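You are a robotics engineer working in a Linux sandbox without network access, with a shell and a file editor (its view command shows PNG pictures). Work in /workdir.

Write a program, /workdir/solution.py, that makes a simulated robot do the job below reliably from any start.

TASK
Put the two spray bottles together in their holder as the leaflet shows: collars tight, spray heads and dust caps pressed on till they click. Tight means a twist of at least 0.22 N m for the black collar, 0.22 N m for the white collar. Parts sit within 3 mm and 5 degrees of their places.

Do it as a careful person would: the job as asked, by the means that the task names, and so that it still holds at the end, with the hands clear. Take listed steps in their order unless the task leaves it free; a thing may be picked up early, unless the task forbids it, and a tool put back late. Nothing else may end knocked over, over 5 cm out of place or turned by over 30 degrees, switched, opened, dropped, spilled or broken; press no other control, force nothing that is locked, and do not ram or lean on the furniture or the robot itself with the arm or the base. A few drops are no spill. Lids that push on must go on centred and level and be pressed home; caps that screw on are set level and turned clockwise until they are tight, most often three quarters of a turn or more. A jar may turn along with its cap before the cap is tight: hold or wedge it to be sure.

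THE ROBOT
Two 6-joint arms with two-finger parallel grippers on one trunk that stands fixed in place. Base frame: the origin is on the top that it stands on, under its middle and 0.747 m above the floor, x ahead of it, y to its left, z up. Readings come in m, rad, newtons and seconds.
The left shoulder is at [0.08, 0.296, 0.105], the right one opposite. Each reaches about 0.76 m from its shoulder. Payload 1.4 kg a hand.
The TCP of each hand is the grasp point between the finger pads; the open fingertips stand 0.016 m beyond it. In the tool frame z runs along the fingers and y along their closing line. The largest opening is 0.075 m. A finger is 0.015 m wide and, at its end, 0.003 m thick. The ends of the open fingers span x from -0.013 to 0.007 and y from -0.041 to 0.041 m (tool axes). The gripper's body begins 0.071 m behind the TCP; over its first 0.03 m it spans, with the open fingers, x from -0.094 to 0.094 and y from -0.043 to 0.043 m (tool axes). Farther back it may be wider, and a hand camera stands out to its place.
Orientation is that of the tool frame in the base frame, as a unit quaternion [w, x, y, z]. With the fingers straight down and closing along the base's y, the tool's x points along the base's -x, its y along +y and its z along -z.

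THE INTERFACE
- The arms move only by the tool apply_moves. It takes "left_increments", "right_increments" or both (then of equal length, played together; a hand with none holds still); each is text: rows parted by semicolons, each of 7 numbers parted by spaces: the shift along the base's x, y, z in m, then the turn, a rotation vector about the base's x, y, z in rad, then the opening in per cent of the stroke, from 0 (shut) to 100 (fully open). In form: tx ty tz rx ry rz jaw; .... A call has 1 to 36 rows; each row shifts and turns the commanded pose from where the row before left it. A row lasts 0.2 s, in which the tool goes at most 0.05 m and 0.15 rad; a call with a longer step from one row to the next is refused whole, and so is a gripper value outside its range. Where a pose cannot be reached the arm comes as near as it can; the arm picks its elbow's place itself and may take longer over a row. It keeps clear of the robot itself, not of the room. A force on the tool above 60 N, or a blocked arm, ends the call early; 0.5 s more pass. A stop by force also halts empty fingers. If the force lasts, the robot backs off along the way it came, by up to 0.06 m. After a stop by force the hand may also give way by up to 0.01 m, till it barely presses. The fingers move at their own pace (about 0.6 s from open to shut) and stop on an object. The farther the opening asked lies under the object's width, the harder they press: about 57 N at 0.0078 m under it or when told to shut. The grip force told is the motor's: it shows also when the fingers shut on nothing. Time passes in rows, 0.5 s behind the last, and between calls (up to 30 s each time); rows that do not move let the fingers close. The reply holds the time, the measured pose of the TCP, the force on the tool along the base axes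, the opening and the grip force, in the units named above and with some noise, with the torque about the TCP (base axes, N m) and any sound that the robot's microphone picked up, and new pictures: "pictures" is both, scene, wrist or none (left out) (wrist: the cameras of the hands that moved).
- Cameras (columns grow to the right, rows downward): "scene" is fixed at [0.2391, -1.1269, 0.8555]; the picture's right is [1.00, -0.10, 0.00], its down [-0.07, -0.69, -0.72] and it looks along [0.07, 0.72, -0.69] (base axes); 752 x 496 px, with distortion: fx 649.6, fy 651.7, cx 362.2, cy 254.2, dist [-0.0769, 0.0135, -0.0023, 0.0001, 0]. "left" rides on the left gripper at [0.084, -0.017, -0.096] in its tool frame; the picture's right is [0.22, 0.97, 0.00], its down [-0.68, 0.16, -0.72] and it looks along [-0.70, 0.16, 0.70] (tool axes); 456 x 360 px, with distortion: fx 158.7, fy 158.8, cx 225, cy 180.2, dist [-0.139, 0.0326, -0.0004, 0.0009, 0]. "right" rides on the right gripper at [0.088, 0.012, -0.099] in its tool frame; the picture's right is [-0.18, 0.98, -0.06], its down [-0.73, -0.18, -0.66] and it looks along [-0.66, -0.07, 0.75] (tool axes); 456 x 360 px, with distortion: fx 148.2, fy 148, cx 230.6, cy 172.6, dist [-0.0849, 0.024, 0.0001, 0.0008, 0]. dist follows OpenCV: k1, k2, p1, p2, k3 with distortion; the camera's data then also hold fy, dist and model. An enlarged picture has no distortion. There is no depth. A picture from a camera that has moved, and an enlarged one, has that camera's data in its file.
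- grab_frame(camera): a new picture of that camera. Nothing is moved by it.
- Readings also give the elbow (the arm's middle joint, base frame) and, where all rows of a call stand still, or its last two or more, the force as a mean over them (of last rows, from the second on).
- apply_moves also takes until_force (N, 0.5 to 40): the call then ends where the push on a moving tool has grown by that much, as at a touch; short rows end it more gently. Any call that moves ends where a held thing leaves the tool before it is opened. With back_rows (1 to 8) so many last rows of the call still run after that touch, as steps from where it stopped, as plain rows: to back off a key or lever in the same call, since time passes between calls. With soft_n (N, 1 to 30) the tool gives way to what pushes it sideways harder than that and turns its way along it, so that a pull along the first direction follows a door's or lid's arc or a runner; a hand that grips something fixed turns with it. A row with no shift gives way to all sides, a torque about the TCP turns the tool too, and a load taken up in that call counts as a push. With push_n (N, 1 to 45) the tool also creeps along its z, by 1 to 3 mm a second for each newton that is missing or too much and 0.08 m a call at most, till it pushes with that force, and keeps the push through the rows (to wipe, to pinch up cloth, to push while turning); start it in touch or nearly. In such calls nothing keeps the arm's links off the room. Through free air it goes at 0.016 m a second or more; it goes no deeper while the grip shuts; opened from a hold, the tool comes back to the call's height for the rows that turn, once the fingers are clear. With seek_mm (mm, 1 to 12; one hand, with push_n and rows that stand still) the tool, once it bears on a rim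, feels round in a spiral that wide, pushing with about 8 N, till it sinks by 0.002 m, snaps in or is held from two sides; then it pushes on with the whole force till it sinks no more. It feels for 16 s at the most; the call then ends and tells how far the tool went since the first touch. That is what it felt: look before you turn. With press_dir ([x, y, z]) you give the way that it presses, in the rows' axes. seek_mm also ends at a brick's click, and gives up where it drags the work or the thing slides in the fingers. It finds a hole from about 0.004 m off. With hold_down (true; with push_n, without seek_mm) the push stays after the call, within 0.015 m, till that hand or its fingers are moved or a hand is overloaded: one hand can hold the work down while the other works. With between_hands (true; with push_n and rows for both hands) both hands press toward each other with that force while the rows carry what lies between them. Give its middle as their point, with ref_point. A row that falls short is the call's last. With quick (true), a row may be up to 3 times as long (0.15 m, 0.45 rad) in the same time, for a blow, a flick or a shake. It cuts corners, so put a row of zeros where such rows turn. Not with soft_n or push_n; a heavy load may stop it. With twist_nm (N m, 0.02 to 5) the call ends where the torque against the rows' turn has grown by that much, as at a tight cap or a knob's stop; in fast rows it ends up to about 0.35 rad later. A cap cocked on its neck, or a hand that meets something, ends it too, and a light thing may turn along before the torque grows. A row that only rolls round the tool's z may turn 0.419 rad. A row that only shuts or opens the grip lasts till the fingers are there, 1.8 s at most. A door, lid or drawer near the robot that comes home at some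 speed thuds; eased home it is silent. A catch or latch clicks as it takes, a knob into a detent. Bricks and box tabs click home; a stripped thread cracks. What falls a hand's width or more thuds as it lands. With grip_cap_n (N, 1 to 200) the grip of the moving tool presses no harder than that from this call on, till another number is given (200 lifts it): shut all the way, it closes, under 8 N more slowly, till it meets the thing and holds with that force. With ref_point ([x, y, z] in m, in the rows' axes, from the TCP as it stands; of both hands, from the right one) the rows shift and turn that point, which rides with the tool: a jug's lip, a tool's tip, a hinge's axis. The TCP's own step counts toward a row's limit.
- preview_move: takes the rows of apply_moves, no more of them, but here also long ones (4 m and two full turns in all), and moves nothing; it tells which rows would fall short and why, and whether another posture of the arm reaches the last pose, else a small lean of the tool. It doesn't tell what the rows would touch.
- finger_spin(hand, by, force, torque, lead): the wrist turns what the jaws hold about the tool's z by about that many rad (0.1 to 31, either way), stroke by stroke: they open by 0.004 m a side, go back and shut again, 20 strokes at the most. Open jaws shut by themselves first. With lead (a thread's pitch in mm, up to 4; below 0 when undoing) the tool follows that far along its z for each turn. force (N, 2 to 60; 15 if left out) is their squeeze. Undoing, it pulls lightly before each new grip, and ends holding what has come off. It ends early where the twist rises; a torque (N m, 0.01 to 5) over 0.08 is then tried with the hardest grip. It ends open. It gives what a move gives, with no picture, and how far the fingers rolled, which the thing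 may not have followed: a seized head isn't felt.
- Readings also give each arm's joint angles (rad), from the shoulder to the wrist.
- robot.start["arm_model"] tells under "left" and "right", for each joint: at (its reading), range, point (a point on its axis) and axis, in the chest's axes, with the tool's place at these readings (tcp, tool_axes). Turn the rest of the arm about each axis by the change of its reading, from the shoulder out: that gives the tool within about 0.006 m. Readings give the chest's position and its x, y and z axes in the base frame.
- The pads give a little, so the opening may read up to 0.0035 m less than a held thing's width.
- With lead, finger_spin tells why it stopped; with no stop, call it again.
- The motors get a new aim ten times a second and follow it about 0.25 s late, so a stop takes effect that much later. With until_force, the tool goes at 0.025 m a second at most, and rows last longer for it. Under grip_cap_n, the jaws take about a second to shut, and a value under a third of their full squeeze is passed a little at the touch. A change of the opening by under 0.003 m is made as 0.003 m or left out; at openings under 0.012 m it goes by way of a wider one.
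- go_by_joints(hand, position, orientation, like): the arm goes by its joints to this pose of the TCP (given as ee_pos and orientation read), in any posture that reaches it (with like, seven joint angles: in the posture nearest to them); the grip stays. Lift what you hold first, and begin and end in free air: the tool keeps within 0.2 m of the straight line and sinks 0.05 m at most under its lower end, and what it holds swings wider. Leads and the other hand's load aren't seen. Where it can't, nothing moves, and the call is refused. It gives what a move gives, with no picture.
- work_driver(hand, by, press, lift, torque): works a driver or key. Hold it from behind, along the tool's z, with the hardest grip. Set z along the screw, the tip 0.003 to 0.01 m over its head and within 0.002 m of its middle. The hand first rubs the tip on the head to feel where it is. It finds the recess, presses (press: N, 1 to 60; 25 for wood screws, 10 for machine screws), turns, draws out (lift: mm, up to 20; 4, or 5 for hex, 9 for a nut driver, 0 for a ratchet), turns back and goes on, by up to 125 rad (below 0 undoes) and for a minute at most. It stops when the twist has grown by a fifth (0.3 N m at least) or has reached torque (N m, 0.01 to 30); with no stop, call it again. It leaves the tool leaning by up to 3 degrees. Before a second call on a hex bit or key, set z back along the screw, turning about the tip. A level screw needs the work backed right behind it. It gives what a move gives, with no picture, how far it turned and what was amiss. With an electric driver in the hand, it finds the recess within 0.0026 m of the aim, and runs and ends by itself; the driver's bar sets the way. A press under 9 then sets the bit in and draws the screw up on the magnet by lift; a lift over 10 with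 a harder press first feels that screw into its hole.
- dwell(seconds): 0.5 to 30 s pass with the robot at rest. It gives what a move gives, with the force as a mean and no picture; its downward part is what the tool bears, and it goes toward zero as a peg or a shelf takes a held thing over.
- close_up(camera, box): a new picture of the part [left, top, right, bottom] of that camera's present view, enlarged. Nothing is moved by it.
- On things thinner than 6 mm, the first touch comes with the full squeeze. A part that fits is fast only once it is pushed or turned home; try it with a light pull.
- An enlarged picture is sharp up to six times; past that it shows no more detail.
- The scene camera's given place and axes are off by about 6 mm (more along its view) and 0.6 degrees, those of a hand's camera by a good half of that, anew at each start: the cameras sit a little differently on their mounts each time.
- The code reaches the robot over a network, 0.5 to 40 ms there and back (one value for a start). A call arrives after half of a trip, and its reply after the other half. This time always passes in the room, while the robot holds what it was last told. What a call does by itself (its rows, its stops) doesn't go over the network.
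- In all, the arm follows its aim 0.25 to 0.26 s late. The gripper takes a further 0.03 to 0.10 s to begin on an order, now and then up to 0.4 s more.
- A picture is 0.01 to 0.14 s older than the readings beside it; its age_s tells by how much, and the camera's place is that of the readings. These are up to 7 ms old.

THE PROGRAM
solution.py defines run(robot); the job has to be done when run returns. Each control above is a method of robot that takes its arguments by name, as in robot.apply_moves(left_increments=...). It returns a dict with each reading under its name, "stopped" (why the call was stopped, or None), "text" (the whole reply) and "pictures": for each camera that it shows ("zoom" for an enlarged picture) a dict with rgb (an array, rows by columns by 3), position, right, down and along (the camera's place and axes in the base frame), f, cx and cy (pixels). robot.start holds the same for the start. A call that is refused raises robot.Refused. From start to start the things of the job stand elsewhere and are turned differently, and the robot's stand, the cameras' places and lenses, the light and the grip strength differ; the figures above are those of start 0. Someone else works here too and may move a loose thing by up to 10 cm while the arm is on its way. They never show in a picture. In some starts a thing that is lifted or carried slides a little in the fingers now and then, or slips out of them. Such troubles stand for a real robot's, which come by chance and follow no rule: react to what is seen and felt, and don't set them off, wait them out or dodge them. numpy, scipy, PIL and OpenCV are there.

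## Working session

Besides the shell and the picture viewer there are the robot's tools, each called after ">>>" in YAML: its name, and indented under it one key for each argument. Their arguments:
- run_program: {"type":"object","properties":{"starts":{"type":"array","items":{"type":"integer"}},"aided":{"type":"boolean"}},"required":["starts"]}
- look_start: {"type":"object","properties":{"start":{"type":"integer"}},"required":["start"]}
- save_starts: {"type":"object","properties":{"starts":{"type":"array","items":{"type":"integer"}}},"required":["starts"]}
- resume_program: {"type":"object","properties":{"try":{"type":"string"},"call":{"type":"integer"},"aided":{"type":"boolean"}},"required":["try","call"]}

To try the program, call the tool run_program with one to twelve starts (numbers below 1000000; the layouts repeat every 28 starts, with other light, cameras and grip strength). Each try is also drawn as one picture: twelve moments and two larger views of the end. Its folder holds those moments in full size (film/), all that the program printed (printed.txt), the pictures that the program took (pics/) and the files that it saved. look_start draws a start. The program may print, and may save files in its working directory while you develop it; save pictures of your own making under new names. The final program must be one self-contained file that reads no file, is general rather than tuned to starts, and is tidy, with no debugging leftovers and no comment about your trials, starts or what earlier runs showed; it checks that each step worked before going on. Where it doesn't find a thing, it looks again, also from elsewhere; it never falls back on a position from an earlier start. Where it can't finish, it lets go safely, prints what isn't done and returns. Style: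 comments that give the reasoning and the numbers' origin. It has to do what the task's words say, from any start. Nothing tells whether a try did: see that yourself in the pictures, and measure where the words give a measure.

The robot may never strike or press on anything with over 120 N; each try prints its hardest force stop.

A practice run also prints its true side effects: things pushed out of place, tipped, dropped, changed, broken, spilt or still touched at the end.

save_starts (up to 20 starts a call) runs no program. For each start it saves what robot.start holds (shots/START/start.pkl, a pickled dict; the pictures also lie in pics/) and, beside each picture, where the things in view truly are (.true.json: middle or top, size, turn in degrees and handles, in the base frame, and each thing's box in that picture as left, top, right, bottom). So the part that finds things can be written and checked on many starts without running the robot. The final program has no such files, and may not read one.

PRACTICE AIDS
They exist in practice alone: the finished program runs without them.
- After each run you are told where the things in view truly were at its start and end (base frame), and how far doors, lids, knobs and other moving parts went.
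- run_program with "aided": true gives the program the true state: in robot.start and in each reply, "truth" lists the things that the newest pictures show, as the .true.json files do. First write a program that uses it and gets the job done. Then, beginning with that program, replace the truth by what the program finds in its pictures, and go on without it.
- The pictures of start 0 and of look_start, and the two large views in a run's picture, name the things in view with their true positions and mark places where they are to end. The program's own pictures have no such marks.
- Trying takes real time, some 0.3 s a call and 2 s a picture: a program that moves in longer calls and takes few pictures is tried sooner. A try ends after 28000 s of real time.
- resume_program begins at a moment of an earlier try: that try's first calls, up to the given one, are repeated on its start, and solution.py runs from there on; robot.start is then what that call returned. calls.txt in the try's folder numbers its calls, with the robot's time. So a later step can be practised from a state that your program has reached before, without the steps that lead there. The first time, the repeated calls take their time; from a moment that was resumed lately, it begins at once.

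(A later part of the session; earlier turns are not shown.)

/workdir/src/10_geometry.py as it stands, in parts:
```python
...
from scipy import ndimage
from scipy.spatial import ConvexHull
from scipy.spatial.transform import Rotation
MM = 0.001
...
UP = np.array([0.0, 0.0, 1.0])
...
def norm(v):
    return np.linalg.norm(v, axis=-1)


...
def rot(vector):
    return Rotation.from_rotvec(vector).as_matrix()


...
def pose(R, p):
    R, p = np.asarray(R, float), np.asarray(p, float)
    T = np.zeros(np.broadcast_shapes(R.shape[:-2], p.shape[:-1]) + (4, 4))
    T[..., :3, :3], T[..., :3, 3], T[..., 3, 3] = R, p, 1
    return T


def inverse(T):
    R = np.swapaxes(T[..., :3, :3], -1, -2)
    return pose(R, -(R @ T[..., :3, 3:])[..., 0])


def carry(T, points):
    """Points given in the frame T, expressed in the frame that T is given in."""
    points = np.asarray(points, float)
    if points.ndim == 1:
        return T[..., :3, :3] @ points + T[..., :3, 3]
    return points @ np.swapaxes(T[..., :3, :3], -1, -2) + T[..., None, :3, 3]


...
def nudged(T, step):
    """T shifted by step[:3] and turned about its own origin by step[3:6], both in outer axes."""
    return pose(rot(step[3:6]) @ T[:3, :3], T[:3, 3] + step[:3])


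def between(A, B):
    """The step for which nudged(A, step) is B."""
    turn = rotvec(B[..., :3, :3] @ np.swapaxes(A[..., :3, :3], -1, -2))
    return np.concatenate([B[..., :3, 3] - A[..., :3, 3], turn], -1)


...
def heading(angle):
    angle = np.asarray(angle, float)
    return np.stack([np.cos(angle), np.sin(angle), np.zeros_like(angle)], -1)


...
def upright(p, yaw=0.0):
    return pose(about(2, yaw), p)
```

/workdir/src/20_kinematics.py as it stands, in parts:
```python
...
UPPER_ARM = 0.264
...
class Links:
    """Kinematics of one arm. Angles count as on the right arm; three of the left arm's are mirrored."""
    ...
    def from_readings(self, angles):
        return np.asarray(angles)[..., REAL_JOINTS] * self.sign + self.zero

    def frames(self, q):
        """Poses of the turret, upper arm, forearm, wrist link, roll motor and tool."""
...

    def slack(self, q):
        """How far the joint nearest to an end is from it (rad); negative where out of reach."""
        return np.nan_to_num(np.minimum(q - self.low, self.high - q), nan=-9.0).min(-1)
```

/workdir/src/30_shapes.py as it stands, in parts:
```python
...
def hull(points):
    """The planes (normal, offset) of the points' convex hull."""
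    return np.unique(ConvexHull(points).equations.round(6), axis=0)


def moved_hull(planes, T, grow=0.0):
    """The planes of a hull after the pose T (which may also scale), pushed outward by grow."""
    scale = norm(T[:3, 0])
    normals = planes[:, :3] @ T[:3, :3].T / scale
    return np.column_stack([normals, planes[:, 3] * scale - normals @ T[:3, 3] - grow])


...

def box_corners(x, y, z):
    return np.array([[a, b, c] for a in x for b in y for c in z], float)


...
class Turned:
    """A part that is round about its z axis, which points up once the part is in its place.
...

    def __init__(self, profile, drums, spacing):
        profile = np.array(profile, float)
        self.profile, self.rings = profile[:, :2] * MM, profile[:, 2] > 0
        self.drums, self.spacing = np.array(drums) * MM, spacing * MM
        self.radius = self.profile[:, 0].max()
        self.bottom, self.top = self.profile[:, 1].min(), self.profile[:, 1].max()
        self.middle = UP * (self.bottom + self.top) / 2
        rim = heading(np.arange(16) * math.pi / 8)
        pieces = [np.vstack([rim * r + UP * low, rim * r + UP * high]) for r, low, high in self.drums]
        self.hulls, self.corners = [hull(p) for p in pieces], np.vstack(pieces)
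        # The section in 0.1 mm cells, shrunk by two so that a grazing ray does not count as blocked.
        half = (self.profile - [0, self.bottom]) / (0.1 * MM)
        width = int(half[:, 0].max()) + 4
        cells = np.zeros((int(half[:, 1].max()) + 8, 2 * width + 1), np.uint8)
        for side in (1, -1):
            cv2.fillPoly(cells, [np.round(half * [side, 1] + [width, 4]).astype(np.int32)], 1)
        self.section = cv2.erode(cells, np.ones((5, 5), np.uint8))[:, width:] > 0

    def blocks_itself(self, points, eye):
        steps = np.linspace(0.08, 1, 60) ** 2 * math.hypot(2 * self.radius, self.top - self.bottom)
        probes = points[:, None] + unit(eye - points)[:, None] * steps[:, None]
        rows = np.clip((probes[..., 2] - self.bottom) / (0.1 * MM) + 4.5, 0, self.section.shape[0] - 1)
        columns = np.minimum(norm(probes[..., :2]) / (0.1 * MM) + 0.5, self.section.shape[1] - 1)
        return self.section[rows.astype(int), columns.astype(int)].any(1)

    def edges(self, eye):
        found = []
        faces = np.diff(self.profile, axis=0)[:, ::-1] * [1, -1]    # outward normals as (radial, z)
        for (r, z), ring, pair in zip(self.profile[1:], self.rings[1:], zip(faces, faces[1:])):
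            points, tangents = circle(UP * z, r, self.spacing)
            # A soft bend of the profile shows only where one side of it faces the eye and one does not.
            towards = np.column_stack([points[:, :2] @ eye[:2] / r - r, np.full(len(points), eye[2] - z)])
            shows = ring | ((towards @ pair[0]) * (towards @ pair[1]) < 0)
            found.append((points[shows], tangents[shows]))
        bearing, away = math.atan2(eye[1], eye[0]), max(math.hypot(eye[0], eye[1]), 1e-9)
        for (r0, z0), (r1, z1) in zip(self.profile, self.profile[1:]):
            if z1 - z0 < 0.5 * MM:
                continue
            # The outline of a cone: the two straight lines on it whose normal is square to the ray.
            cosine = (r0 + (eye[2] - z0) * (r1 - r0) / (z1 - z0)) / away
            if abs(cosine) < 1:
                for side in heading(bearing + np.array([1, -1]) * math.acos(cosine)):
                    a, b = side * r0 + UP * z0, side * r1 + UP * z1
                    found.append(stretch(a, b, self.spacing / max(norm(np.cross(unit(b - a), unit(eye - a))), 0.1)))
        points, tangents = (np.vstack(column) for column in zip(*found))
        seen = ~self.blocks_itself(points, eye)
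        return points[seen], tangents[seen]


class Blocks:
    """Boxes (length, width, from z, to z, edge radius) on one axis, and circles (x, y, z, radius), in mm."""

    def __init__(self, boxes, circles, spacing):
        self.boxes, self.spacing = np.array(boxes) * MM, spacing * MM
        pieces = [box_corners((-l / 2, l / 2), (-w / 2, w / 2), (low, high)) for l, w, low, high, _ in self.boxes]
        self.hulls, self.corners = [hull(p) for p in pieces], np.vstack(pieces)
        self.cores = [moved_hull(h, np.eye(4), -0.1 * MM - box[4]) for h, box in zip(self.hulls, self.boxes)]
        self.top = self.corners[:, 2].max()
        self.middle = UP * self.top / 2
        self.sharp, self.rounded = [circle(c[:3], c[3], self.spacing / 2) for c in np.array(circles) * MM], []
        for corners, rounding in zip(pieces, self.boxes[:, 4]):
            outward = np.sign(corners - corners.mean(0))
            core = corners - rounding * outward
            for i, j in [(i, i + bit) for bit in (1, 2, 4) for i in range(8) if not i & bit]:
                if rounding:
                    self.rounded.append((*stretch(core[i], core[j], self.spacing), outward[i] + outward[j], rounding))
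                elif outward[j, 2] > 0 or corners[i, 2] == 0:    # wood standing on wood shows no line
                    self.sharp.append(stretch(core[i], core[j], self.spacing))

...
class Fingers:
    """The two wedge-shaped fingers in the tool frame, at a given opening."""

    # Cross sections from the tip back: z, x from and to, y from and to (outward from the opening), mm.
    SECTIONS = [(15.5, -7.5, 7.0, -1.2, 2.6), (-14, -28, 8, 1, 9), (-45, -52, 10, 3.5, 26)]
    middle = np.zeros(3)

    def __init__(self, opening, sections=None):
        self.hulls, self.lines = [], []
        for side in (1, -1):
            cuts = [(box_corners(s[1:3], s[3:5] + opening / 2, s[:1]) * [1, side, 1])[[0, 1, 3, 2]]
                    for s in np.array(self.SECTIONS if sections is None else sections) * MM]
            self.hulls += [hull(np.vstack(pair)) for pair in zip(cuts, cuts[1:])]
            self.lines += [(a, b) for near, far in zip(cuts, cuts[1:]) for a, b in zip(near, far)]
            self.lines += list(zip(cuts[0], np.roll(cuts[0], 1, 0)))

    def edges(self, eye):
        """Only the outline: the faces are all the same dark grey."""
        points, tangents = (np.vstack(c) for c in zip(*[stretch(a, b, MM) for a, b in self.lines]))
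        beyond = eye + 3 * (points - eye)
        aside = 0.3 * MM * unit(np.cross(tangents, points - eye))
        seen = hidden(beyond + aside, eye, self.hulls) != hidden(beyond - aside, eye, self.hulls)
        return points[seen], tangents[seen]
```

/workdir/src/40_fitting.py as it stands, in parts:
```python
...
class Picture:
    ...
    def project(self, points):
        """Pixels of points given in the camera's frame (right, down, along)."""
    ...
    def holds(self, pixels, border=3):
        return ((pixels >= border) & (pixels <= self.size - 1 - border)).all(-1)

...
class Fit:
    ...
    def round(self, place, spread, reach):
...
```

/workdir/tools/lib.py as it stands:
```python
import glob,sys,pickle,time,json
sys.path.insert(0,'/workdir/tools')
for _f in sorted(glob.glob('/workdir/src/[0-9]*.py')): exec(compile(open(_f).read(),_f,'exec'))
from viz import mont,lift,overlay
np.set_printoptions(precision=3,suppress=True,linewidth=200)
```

```bash
cd /workdir
python3 - <<'E'
s=open('/workdir/src/30_shapes.py').read()
s=s.replace("[(15.5, -7.5, 7.0, -1.2, 2.6), (-14, -28, 8, 1, 9), (-45, -52, 10, 3.5, 26)]","[(14.2, -5.5, 7.0, -0.35, 2.0), (-13.6, -29.8, 7.5, 0.45, 6.7), (-45, -54, 6.7, 1.9, 20)]")
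s=s.replace("def __init__(self, profile, drums, spacing):","def __init__(self, scale, profile, drums, spacing):")
s=s.replace("profile[:, :2] * MM,","profile[:, :2] * MM * scale,").replace("np.array(drums) * MM,","np.array(drums) * MM * scale,")
s=s.replace("def __init__(self, boxes, circles, spacing):","def __init__(self, scale, boxes, circles, spacing):").replace("np.array(boxes) * MM,","np.array(boxes) * MM * scale,").replace("for c in np.array(circles) * MM], []","for c in np.array(circles) * MM * scale], []")
s=s.replace('''    def blocks_itself(''','''    def distance(self, points):
        r, low, high = self.drums.T
        z = points[..., 2:]
        return outside(np.stack([norm(points[..., :2])[..., None] - r, np.maximum(low - z, z - high)], -1)).min(-1)

    def balls(self):
        """Spheres (x, y, z, radius) that stand in for the part while it is carried."""
        found = []
        for r, low, high in self.drums:
            for z in np.linspace(low, high, 2 + int((high - low) / 0.02)):
                found += [[*(r * heading(a) + UP * z), 0] for a in np.arange(6) * math.pi / 3]
        return np.array(found)

    def blocks_itself(''')
s=s.replace('''    def edges(self, eye):
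        found = list(self.sharp)''','''    def distance(self, points):
        return np.min([box_distance(points, *box[:4]) for box in self.boxes], 0)

    def edges(self, eye):
        found = list(self.sharp)''')
s=s.replace('''def box_corners(''','''def outside(beyond):
    """Signed distance from a box, given how far a point lies beyond each of its pairs of faces."""
    return norm(np.maximum(beyond, 0)) + np.minimum(beyond.max(-1), 0)


def box_distance(points, length, width, low, high):
    return outside(np.abs(points - UP * (low + high) / 2) - [length / 2, width / 2, (high - low) / 2])


def rod_distance(points, a, b):
    along = np.clip(((points - a) * (b - a)).sum(-1) / ((b - a) ** 2).sum(-1), 0, 1)
    return norm(points - a - along[..., None] * (b - a))


def box_corners(''')
s+='''def make_shapes(scale):
    """The kit, as measured in enlarged pictures. All its pieces vary in size by one common factor."""
    return {
        "holder": Blocks(scale, [(163, 95.9, 0, 7.5, 1.7), (126.8, 61.6, 7.5, 24.6, 0)],
                         [(x, 0, 24.6, 22.65) for x in (-32.7, 32.7)]
                         + [(x, y, 7.6, 3.75) for x in (-71.1, 71.1) for y in (-37.45, 37.45)], 4),
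        "rack": Blocks(scale, [(106, 54.1, 0, 88.9, 0)], [], 3),
        "bottle": Turned(scale, [(0, 0, 0), (21.3, 0, 1), (22, 1.8, 0), (22, 58, 0), (21.7, 61, 0), (21, 64, 0),
                                 (20.1, 66.6, 0), (18.8, 69, 0), (17, 71.1, 0), (14.5, 73, 0), (10.2, 76, 0),
                                 (10.2, 90.8, 1), (7.05, 90.8, 1), (7.05, 5, 0), (0, 5, 0)],
                         [(22, 0, 68), (17.5, 68, 75), (10.3, 75, 90.8)], 1.5),
        # The pump's origin is the underside of its flange, which rests on the rack or the bottle.
        "pump": Turned(scale, [(0, -82, 0), (2, -82, 1), (2, -23, 0), (5.3, -23, 1), (5.3, 0, 0), (9.85, 0, 0),
                               (9.85, 1.1, 1), (6, 1.1, 0), (6, 13.7, 1), (5.2, 14.7, 0), (2.93, 14.7, 1),
                               (2.93, 22.8, 1), (0, 22.8, 0)],
                       [(2, -82, -23), (5.3, -23, 0), (9.9, 0, 1.2), (6, 1.2, 14.7), (3, 14.7, 23)], 0.8),
        "collar": Turned(scale, [(10.8, 13, 0), (10.8, 0, 1), (14, 0, 1), (14, 14.6, 1), (10.55, 14.6, 0),
                                 (10.55, 20, 1), (6.56, 20, 1), (6.56, 13, 0), (10.8, 13, 0)],
                         [(14.1, 0, 14.6), (10.6, 14.6, 20.2)], 1),
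        "head": Turned(scale, [(0, 0, 0), (7.2, 0, 1), (7.2, 13.25, 1), (6.27, 14.35, 1), (0, 14.35, 0)],
                       [(7.2, 0, 14.4)], 0.7),
        "cap": Turned(scale, [(0, 0, 0), (12.55, 0, 1), (12.55, 32.65, 0), (11.4, 33.9, 1), (0, 33.9, 0)],
                      [(12.6, 0, 33.9)], 1),
    }


class Thing:
    """Something on the table; pose is None while it is not known where it is."""

    def __init__(self, name, kind, shape, place=None):
        self.name, self.kind, self.shape, self.pose = name, kind, shape, place

    @property
    def middle(self):
        return carry(self.pose, self.shape.middle)


'''
open('/workdir/src/30_shapes.py','w').write(s)
s=open('/workdir/src/20_kinematics.py').read()
s=s.replace('''    def slack(self''','''    def gravity(self, q):
        """The torque of the links' weight about each joint (N m), from rough masses for such an arm."""
        F = self.frames(q)
        masses = [(1, 1.5, [0, 0, 0.13]), (2, 1.0, [0.12, 0, 0.055]), (3, 0.47, [0.05, 0, -0.06]),
                  (4, 0.4, [0, 0, -0.035]), (5, 0.6, [-0.044, 0, -0.08])]
        torque = np.zeros(np.shape(q))
        for joint in range(1, 5):
            axis = -F[4][..., :3, 0] if joint == 4 else F[joint][..., :3, 1]
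            for link, mass, centre in masses[joint - 1:]:
                lever = carry(F[link], centre) - F[joint][..., :3, 3]
                torque[..., joint] += 9.81 * mass * (lever[..., 0] * axis[..., 1] - lever[..., 1] * axis[..., 0])
        return torque

    def slack(self''')
open('/workdir/src/20_kinematics.py','w').write(s)
E
sed -i 's/^from scipy.spatial import ConvexHull/from scipy.optimize import least_squares\nfrom scipy.spatial import ConvexHull/' src/10_geometry.py
cat > src/50_calibration.py <<'E'
# ---------------------------------------------------------------------------------------------
# Calibration. The readings are some degrees off, far more than the parts' play allows, so the arm
# is measured against the holder, which is screwed down. "Table frame": the base frame, made level
# with the table top and with z = 0 on it.
# ---------------------------------------------------------------------------------------------

class Calibration:
    # name: (expected value, spread), after the errors that the robot's description names.
    PRIORS = {
        "offset": ([0] * 6, [0.015, 0.02, 0.03, 0.06, 0.04, 0.04]),              # joint zeros, rad
        "flex": ([0, 0.0007, 0.0015, 0.003, 0.003, 0], [1e-6, 7e-4, 1e-3, 4e-3, 4e-3, 1e-6]),    # rad per N m
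        "play": ([0.002, 0.002], [0.001, 0.001]),                                # turret, wrist; rad
        "stand": ([0.005, 0, 0], [0.007, 0.01, 0.01]),                           # height and lean
        "mount": ([0] * 6, [0.005] * 3 + [0.006] * 3),                           # hand camera
        "scene": ([0] * 6, [0.008] * 3 + [0.01] * 3),                            # scene camera
        "holder": ([0] * 3, [0.05, 0.05, 0.2]),                                  # x, y, turn
        "scale": ([1], [0.04]),
    }

    def __init__(self, links, told_mount, told_scene):
        self.links, self.told_mount, self.told_scene = links, told_mount, told_scene
        self.mean, self.spread = (np.concatenate(c) for c in zip(*self.PRIORS.values()))
        self.first_holder = np.eye(4)
        self.hand_views, self.scene_views, self.finger_views = [], [], []
        self.adopt(np.zeros(len(self.mean)))

    def adopt(self, x):
        self.x = x
        cuts = np.cumsum([len(mean) for mean, _ in self.PRIORS.values()])
        self.value = value = dict(zip(self.PRIORS, np.split(self.mean + self.spread * x, cuts)))
        self.stand = pose(rot([*value["stand"][1:], 0]), self.links.foot + UP * value["stand"][0]) @ upright(-self.links.foot)
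        self.mount = nudged(self.told_mount, value["mount"])
        self.scene = nudged(self.told_scene, value["scene"])
        self.holder = nudged(self.first_holder, np.insert(value["holder"], 2, [0, 0, 0]))
        self.scale = value["scale"][0]

    def error(self, q, lag):
        """True joint angles less the read ones. lag (-1 to 1): where the turret sits in its play."""
        torque = self.links.gravity(q)
        error = self.value["offset"] + self.value["flex"] * torque
        error[..., 0] += self.value["play"][0] * lag
        error[..., 3:5] += self.value["play"][1] * np.tanh(torque[..., 3:5] / 0.05)
        return error

    def tool(self, q, lag=0.0):
        """The true tool pose in the table frame for read joint angles."""
        return self.stand @ self.links.tool(q + self.error(q, lag))

    def joints(self, T):
        """The true joint angles for tool poses in the table frame."""
        return self.links.joints(inverse(self.stand) @ T)

    def reading(self, true_joints):
        """What the joints read when they truly stand at these angles."""
        return true_joints - self.error(true_joints - self.error(true_joints, 0.0), 0.0)

    @staticmethod
    def weight(fit, shift, turn):
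        """Whitening matrix of a six-parameter fit, with a floor for what the model leaves out."""
        spread = np.linalg.inv(fit.information + np.eye(6)) + np.diag([shift ** 2] * 3 + [turn ** 2] * 3)
        return np.linalg.cholesky(np.linalg.inv(spread)).T

    def misfits(self):
        """Whitened errors, a row for each view. The holder was fitted at scale 1."""
        def holder_in(camera):
            T = inverse(camera) @ self.holder
            return pose(T[..., :3, :3], T[..., :3, 3] / self.scale)

        rows = [weight @ between(seen, holder_in(self.scene)) for seen, weight in self.scene_views]
        rows += [weight @ between(seen, inverse(self.mount)) for seen, weight in self.finger_views]
        if self.hand_views:
            q, lag, seen, weight = (np.array(c) for c in zip(*self.hand_views))
            rows += list((weight @ between(seen, holder_in(self.tool(q, lag) @ self.mount))[..., None])[..., 0])
        return np.array(rows)

    def solve(self):
        def residuals(x):
            self.adopt(x)
            return np.concatenate([self.misfits().ravel(), x])

        self.adopt(least_squares(residuals, self.x, loss="soft_l1", f_scale=2.0, max_nfev=40).x)


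E
cat > src/60_hand.py <<'E'
# ---------------------------------------------------------------------------------------------
# The working hand: moves given in the table frame, and its camera.
# ---------------------------------------------------------------------------------------------

STROKE = 0.075
ROW_SECONDS = 0.2
MOST_ROWS = 36


class Trouble(Exception):
    """A step did not go as it should."""


def close_up(robot, camera, whole, points):
    """An enlarged picture round points in the camera's frame, or None if they are out of view."""
    pixels = whole.project(points[points[:, 2] > 0.01])
    if not whole.holds(pixels).any():
        return None
    low, high = np.maximum(pixels.min(0), 0), np.minimum(pixels.max(0), whole.size - 1)
    half = whole.size / 2 * min(max(((high - low) / whole.size).max(), 1 / 6), 0.98)    # sharp up to six times
    middle = np.clip((low + high) / 2, half, whole.size - half)
    box = [int(round(v)) for v in (*(middle - half), *(middle + half))]
    return Picture(robot.close_up(camera=camera, box=box)["pictures"]["zoom"])


class Hand:
    def __init__(self, robot, side):
        self.robot, self.side = robot, side
        model = robot.start["arm_model"][side]
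        self.links = Links(model)
        self.q, self.lag = self.links.from_readings(model["at"]), 0.0
        self.aim = self.links.tool(self.q)    # the commanded pose, in the readings' terms
        self.whole = Picture(robot.start["pictures"][side])
        self.calibration = Calibration(self.links, inverse(self.aim) @ self.whole.told,
                                       Picture(robot.start["pictures"]["scene"]).told)
        self.note(robot.start)
        self.asked_opening = min(self.opening, STROKE)

    def note(self, reply):
        w, x, y, z = reply[self.side + "_orientation"]
        self.read = pose(Rotation.from_quat([x, y, z, w]).as_matrix(), reply[self.side + "_ee_pos"])
        coarse, fine = self.links.from_readings(reply[self.side + "_joint angles"]), self.links.joints(self.read)
        self.turn_to(fine if np.abs(fine - coarse).max() < 0.03 else coarse)
        self.opening = reply[self.side + "_width"]
        self.force = np.array(reply.get(self.side + "_mean force", reply[self.side + "_wrist_force"]))
        return reply

    def turn_to(self, q):
        play = max(self.calibration.value["play"][0], 1e-4)
        self.lag, self.q = float(np.clip(self.lag - (q[0] - self.q[0]) / play, -1, 1)), q

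    @property
    def tool(self):
        return self.calibration.tool(self.q, self.lag)

    @property
    def joints(self):
        return self.q + self.calibration.error(self.q, self.lag)

    def rows(self, steps):
        jaw = 100 * self.asked_opening / STROKE
        return {self.side + "_increments": "; ".join(" ".join(f"{v:.6f}" for v in (*step, jaw)) for step in steps)}

    def play(self, steps, **options):
        """Run rows of steps, in as many calls as it takes; ends at the first call that is stopped."""
        for first in range(0, len(steps), MOST_ROWS):
            part = steps[first:first + MOST_ROWS]
            reply = self.note(self.robot.apply_moves(**self.rows(part), **options))
            for step in part:
                self.aim = nudged(self.aim, step)
            if reply["stopped"] or "push_n" in options or "soft_n" in options:
                self.aim = self.read
            if reply["stopped"]:
                break
        return reply

    def steps_through(self, true_joints):
        aims = np.concatenate([[self.aim], self.links.tool(self.calibration.reading(true_joints))])
        steps = []
        for step in between(aims[:-1], aims[1:]):
            pieces = math.ceil(max(norm(step[:3]) / 0.048, norm(step[3:]) / 0.145, 1e-6))
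            steps += [step / pieces] * pieces
        return steps

    def follow(self, true_joints):
        reply = self.play(self.steps_through(true_joints) + [np.zeros(6)])
        if reply["stopped"]:
            raise Trouble(f"the arm was stopped on its way ({reply['stopped']})")

    def step_to(self, T):
        """The step from the present aim to the one that brings the tool to T."""
        q = self.calibration.joints(T)
        if not self.links.slack(self.calibration.reading(q)) > -0.01:
            raise Trouble("a pose is out of reach")
        return between(self.aim, self.links.tool(self.calibration.reading(q)))

    def glide(self, step, speed=0.08, **options):
        count = math.ceil(max(norm(step[:3]) / (speed * ROW_SECONDS), norm(step[3:]) / 0.1, 1))
        return self.play([step / count] * count + [np.zeros(6)], **options)

    def line(self, T, speed=0.08, **options):
        return self.glide(self.step_to(T), speed, **options)

    def grip(self, opening, **options):
        self.asked_opening = float(np.clip(opening, 0, STROKE))
        return self.play([np.zeros(6)] * 2, **options)

    def look(self, points):
        """A close-up of points in the table frame; its eye is the camera's pose in that frame."""
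        calibration = self.calibration
        picture = close_up(self.robot, self.side, self.whole, carry(inverse(self.tool @ calibration.mount), points))
        if picture is not None:
            picture.eye = self.tool @ calibration.mount
            body = hull(box_corners((-0.1, 0.012), (-0.075, 0.075), (-0.2, -0.045)))
            picture.masks = [moved_hull(h, inverse(calibration.mount), 0.5 * MM) for h in Fingers(self.opening).hulls + [body]]
        return picture


E
cat > src/70_planner.py <<'E'
# ---------------------------------------------------------------------------------------------
# Keeping clear. The arm is a set of spheres (x, y, z, radius in mm), sized from pictures of it.
# ---------------------------------------------------------------------------------------------

FINGER_BALLS = np.array([(6, 1, 14.5, 1.5), (-5, 1, 14.5, 1.5), (5, 2, 3, 2.5), (-13, 2, 3, 2.5), (4, 4, -12, 4),
                         (-10, 4, -12, 4), (-25, 4, -12, 4), (1, 8, -29, 7), (-17, 8, -29, 7), (-35, 8, -29, 7),
                         (-2, 12, -45, 10), (-25, 12, -45, 10), (-48, 12, -45, 10), (-3, 20, -62, 14),
                         (-32, 20, -62, 14), (-62, 18, -62, 14), (-90, 18, -64, 13)]) * MM
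BODY_BALLS = np.array([(x, y, -85, 17) for x in (-5, -45, -85) for y in (-33, 0, 33)] + [(-85, 0, -108, 18)]
                      + [(-44, 0, z, 33) for z in (-115, -150, -185)]) * MM
WRIST_BALLS = np.array([(55, 0, -74, 42), (40, 0, -35, 38), (0, 0, 0, 48)]) * MM
FOREARM_BALLS = np.array([(0, 0, 0, 55), (50, 0, 50, 48), (100, 0, 60, 38), (150, 0, 60, 38), (200, 0, 60, 38)]) * MM
ELBOW_BACK = -0.7    # rad; the shoulder leans back no farther than the robot parks it, as the room behind is unseen


class Planner:
    def __init__(self, hand, other_arm, things):
        self.hand, self.other_arm, self.things = hand, other_arm, things
        self.random = np.random.default_rng(0)

    def tool_balls(self, opening, load=None):
        fingers = FINGER_BALLS + [0, opening / 2, 0, 0]
        mount = self.hand.calibration.mount
        camera = mount[:3, 3] - 0.013 * mount[:3, 2]
        stalk = [(*(camera + share * (np.array([-0.02, 0, -0.125]) - camera)), 0.01) for share in (0.3, 0.6)]
        return np.vstack([fingers, fingers * [1, -1, 1, 1], BODY_BALLS, [(*camera, 0.02)], stalk])

    def gaps(self, points, ignore=()):
        """Distance of points in the table frame from everything that stands still."""
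        flat = points.reshape(-1, 3)
        gap = flat[:, 2].copy()
        # The mast at the origin with its foot, and the other arm.
        gap = np.minimum(gap, norm(flat[:, :2]) - np.where(flat[:, 2] < 0.13, 0.048, 0.028))
        for a, b, radius in self.other_arm:
            gap = np.minimum(gap, rod_distance(flat, a, b) - radius)
        for foot in self.hand.links.foot * np.array([[1, 1, 1], [1, -1, 1]]):
            near = np.flatnonzero(norm(flat - foot) < gap + 0.11)
            gap[near] = np.min([gap[near], box_distance(flat[near] - foot, 0.074, 0.2, 0, 0.025),
                                rod_distance(flat[near], foot, foot + UP * 0.07) - 0.038], 0)
        for thing in self.things:
            if thing.pose is not None and thing not in ignore:
                size = norm(thing.shape.corners - thing.shape.middle).max()
                near = np.flatnonzero(norm(flat - thing.middle) < gap + size)
                gap[near] = np.minimum(gap[near], thing.shape.distance(carry(inverse(thing.pose), flat[near])))
        return gap.reshape(points.shape[:-1])

    def ball_gaps(self, q, opening, load=None, ignore=()):
        """For true joint angles: the gap of each sphere; the fingers' come first, then those of a load."""
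        F = [self.hand.calibration.stand @ frame for frame in self.hand.links.frames(q)]
        own = self.tool_balls(opening)
        if load is not None:
            own = np.insert(own, 2 * len(FINGER_BALLS), load, 0)
        groups = [(F[5], own), (F[3], WRIST_BALLS), (F[2], FOREARM_BALLS)]
        points = np.concatenate([carry(frame, balls[:, :3]) for frame, balls in groups], -2)
        gap = self.gaps(points, ignore)
        # The hand against its own shoulder, upper arm and the near half of the forearm.
        hand = points[..., :len(own), :]
        for frame, a, b, radius in [(F[1], [0, -0.015, 0], [0, 0.015, 0], 0.046), (F[1], [0, 0, 0.04], [0, 0, UPPER_ARM], 0.04),
                                    (F[2], [0.05, 0, 0.06], [0.18, 0, 0.06], 0.035)]:
            reach = rod_distance(hand, carry(frame, [a]), carry(frame, [b])) - radius
            gap[..., :len(own)] = np.minimum(gap[..., :len(own)], reach)
        return gap - np.concatenate([balls[:, 3] for _, balls in groups])

    def slack(self, q):
        """The room that the joints have left at true angles q (rad)."""
        slack = self.hand.links.slack(self.hand.calibration.reading(q))
        return np.minimum(slack, np.nan_to_num(q[..., 1] - ELBOW_BACK))

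    def route(self, start, goal, opening, load=None, margin=0.025):
        """Waypoints (true joint angles) between which the joints may move evenly."""
        def gaps(q):
            return self.ball_gaps(q, opening, load)

        ends = np.array([start, goal])
        end_gaps = gaps(ends)

        def clear(q):
            # Next to either end a sphere may be as close as it is there; the demand grows on the way.
            away = np.abs(q[:, None] - ends).max(-1)
            needed = np.minimum((end_gaps - MM + 0.04 * away[..., None]).min(1), margin)
            return (gaps(q) > needed).all(-1)

        def free(a, b):
            way = np.linspace(a, b, 3 + int(np.abs(b - a).max() / 0.025))
            return clear(way[2::5]).all() and clear(way).all()

        if free(start, goal):
            return [start, goal]
        from_start, to_goal = [], []
        for spread in (0.15, 0.3, 0.45, 0.6, 0.8):
            stops = (start + self.random.uniform(0, 1, (150, 1)) * (goal - start)
                     + spread * (self.random.normal(size=(150, 6)) * [0.7, 0.7, 0.7, 0.7, 0.4, 0.7] - [0, 0.7, 0.2, 0, 0, 0]))
            stops = stops[self.slack(stops) > 0.03]
            stops = stops[clear(stops)] if len(stops) else stops
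            for stop in sorted(stops, key=lambda q: norm(q - start) + norm(q - goal))[:20]:
                first, second = free(start, stop), free(stop, goal)
                if first and second:
                    return [start, stop, goal]
                from_start += [stop] * first
                to_goal += [stop] * second
            pairs = sorted(((a, b) for a in from_start for b in to_goal), key=lambda p: norm(np.diff([start, *p, goal], axis=0)).sum())
            for a, b in pairs[:int(60 * spread)]:
                if free(a, b):
                    return [start, a, b, goal]
        raise Trouble("no clear way for the arm")

    def timed(self, waypoints, speed):
        """Joint angles row by row: speed (m/s) at the tool at most, eased at both ends."""
        fine = np.vstack([np.linspace(a, b, 40) for a, b in zip(waypoints, waypoints[1:])])
        tools = self.hand.links.tool(fine)
        steps = between(tools[:-1], tools[1:])
        rows = np.max([norm(steps[:, :3]) / (speed * ROW_SECONDS), norm(steps[:, 3:]) / 0.14,
                       np.abs(np.diff(fine, axis=0)).max(1) / 0.16], 0)
        clock = np.concatenate([[0], np.cumsum(rows + 1e-9)])
        pace = np.array([0.3, 0.7] + [1.0] * max(math.ceil(clock[-1] - 2), 0) + [0.7, 0.3])
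        return np.column_stack([np.interp(np.cumsum(pace) / pace.sum() * clock[-1], clock, joint) for joint in fine.T])

    def travel(self, goal, load=None, speed=0.2, margin=0.025):
        hand = self.hand
        opening = max(hand.opening, hand.asked_opening)
        hand.follow(self.timed(self.route(hand.joints, goal, opening, load, margin), speed))


E
sed -i 's/from_start += \[stop\] \* first/from_start += [stop] * bool(first)/; s/to_goal += \[stop\] \* second/to_goal += [stop] * bool(second)/' src/70_planner.py
python3 - <<'E'
import sys; sys.path.insert(0,'/workdir/tools')
from lib import *
st,side,H,extra,log=pickle.load(open(f'runs/006_start8/log.pkl','rb'))
L=Links(st['arm_model'][side])
X=inverse(L.tool(L.from_readings(st['arm_model'][side]['at'])))@Picture(st['pictures'][side]).told
a=[];b=[];c=[]
for e in log:
    r=e['r'];w,x,y,z=r[side+'_orientation'];T=pose(Rotation.from_quat([x,y,z,w]).as_matrix(),r[side+'_ee_pos'])
    a.append(between(L.tool(e['q']),T));b.append(between(Picture(r['pictures'][side]).told,Picture(e['holder']).told));c.append(between(X,inverse(T)@Picture(e['holder']).told))
for v in(a,b,c): print(np.mean(v,0)*1e3,np.std(v,0)*1e3)
E
```

```text
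[-0.386  0.342 -0.222  1.572  1.298 -0.899] [1.228 0.964 1.248 4.547 4.255 4.35 ]
[ 0.002 -0.007  0.     0.004  0.    -0.015] [0.013 0.036 0.018 0.031 0.028 0.103]
[-0.156 -0.087 -0.105 -0.096  1.361  0.281] [0.174 0.21  0.171 1.301 1.    0.732]
```

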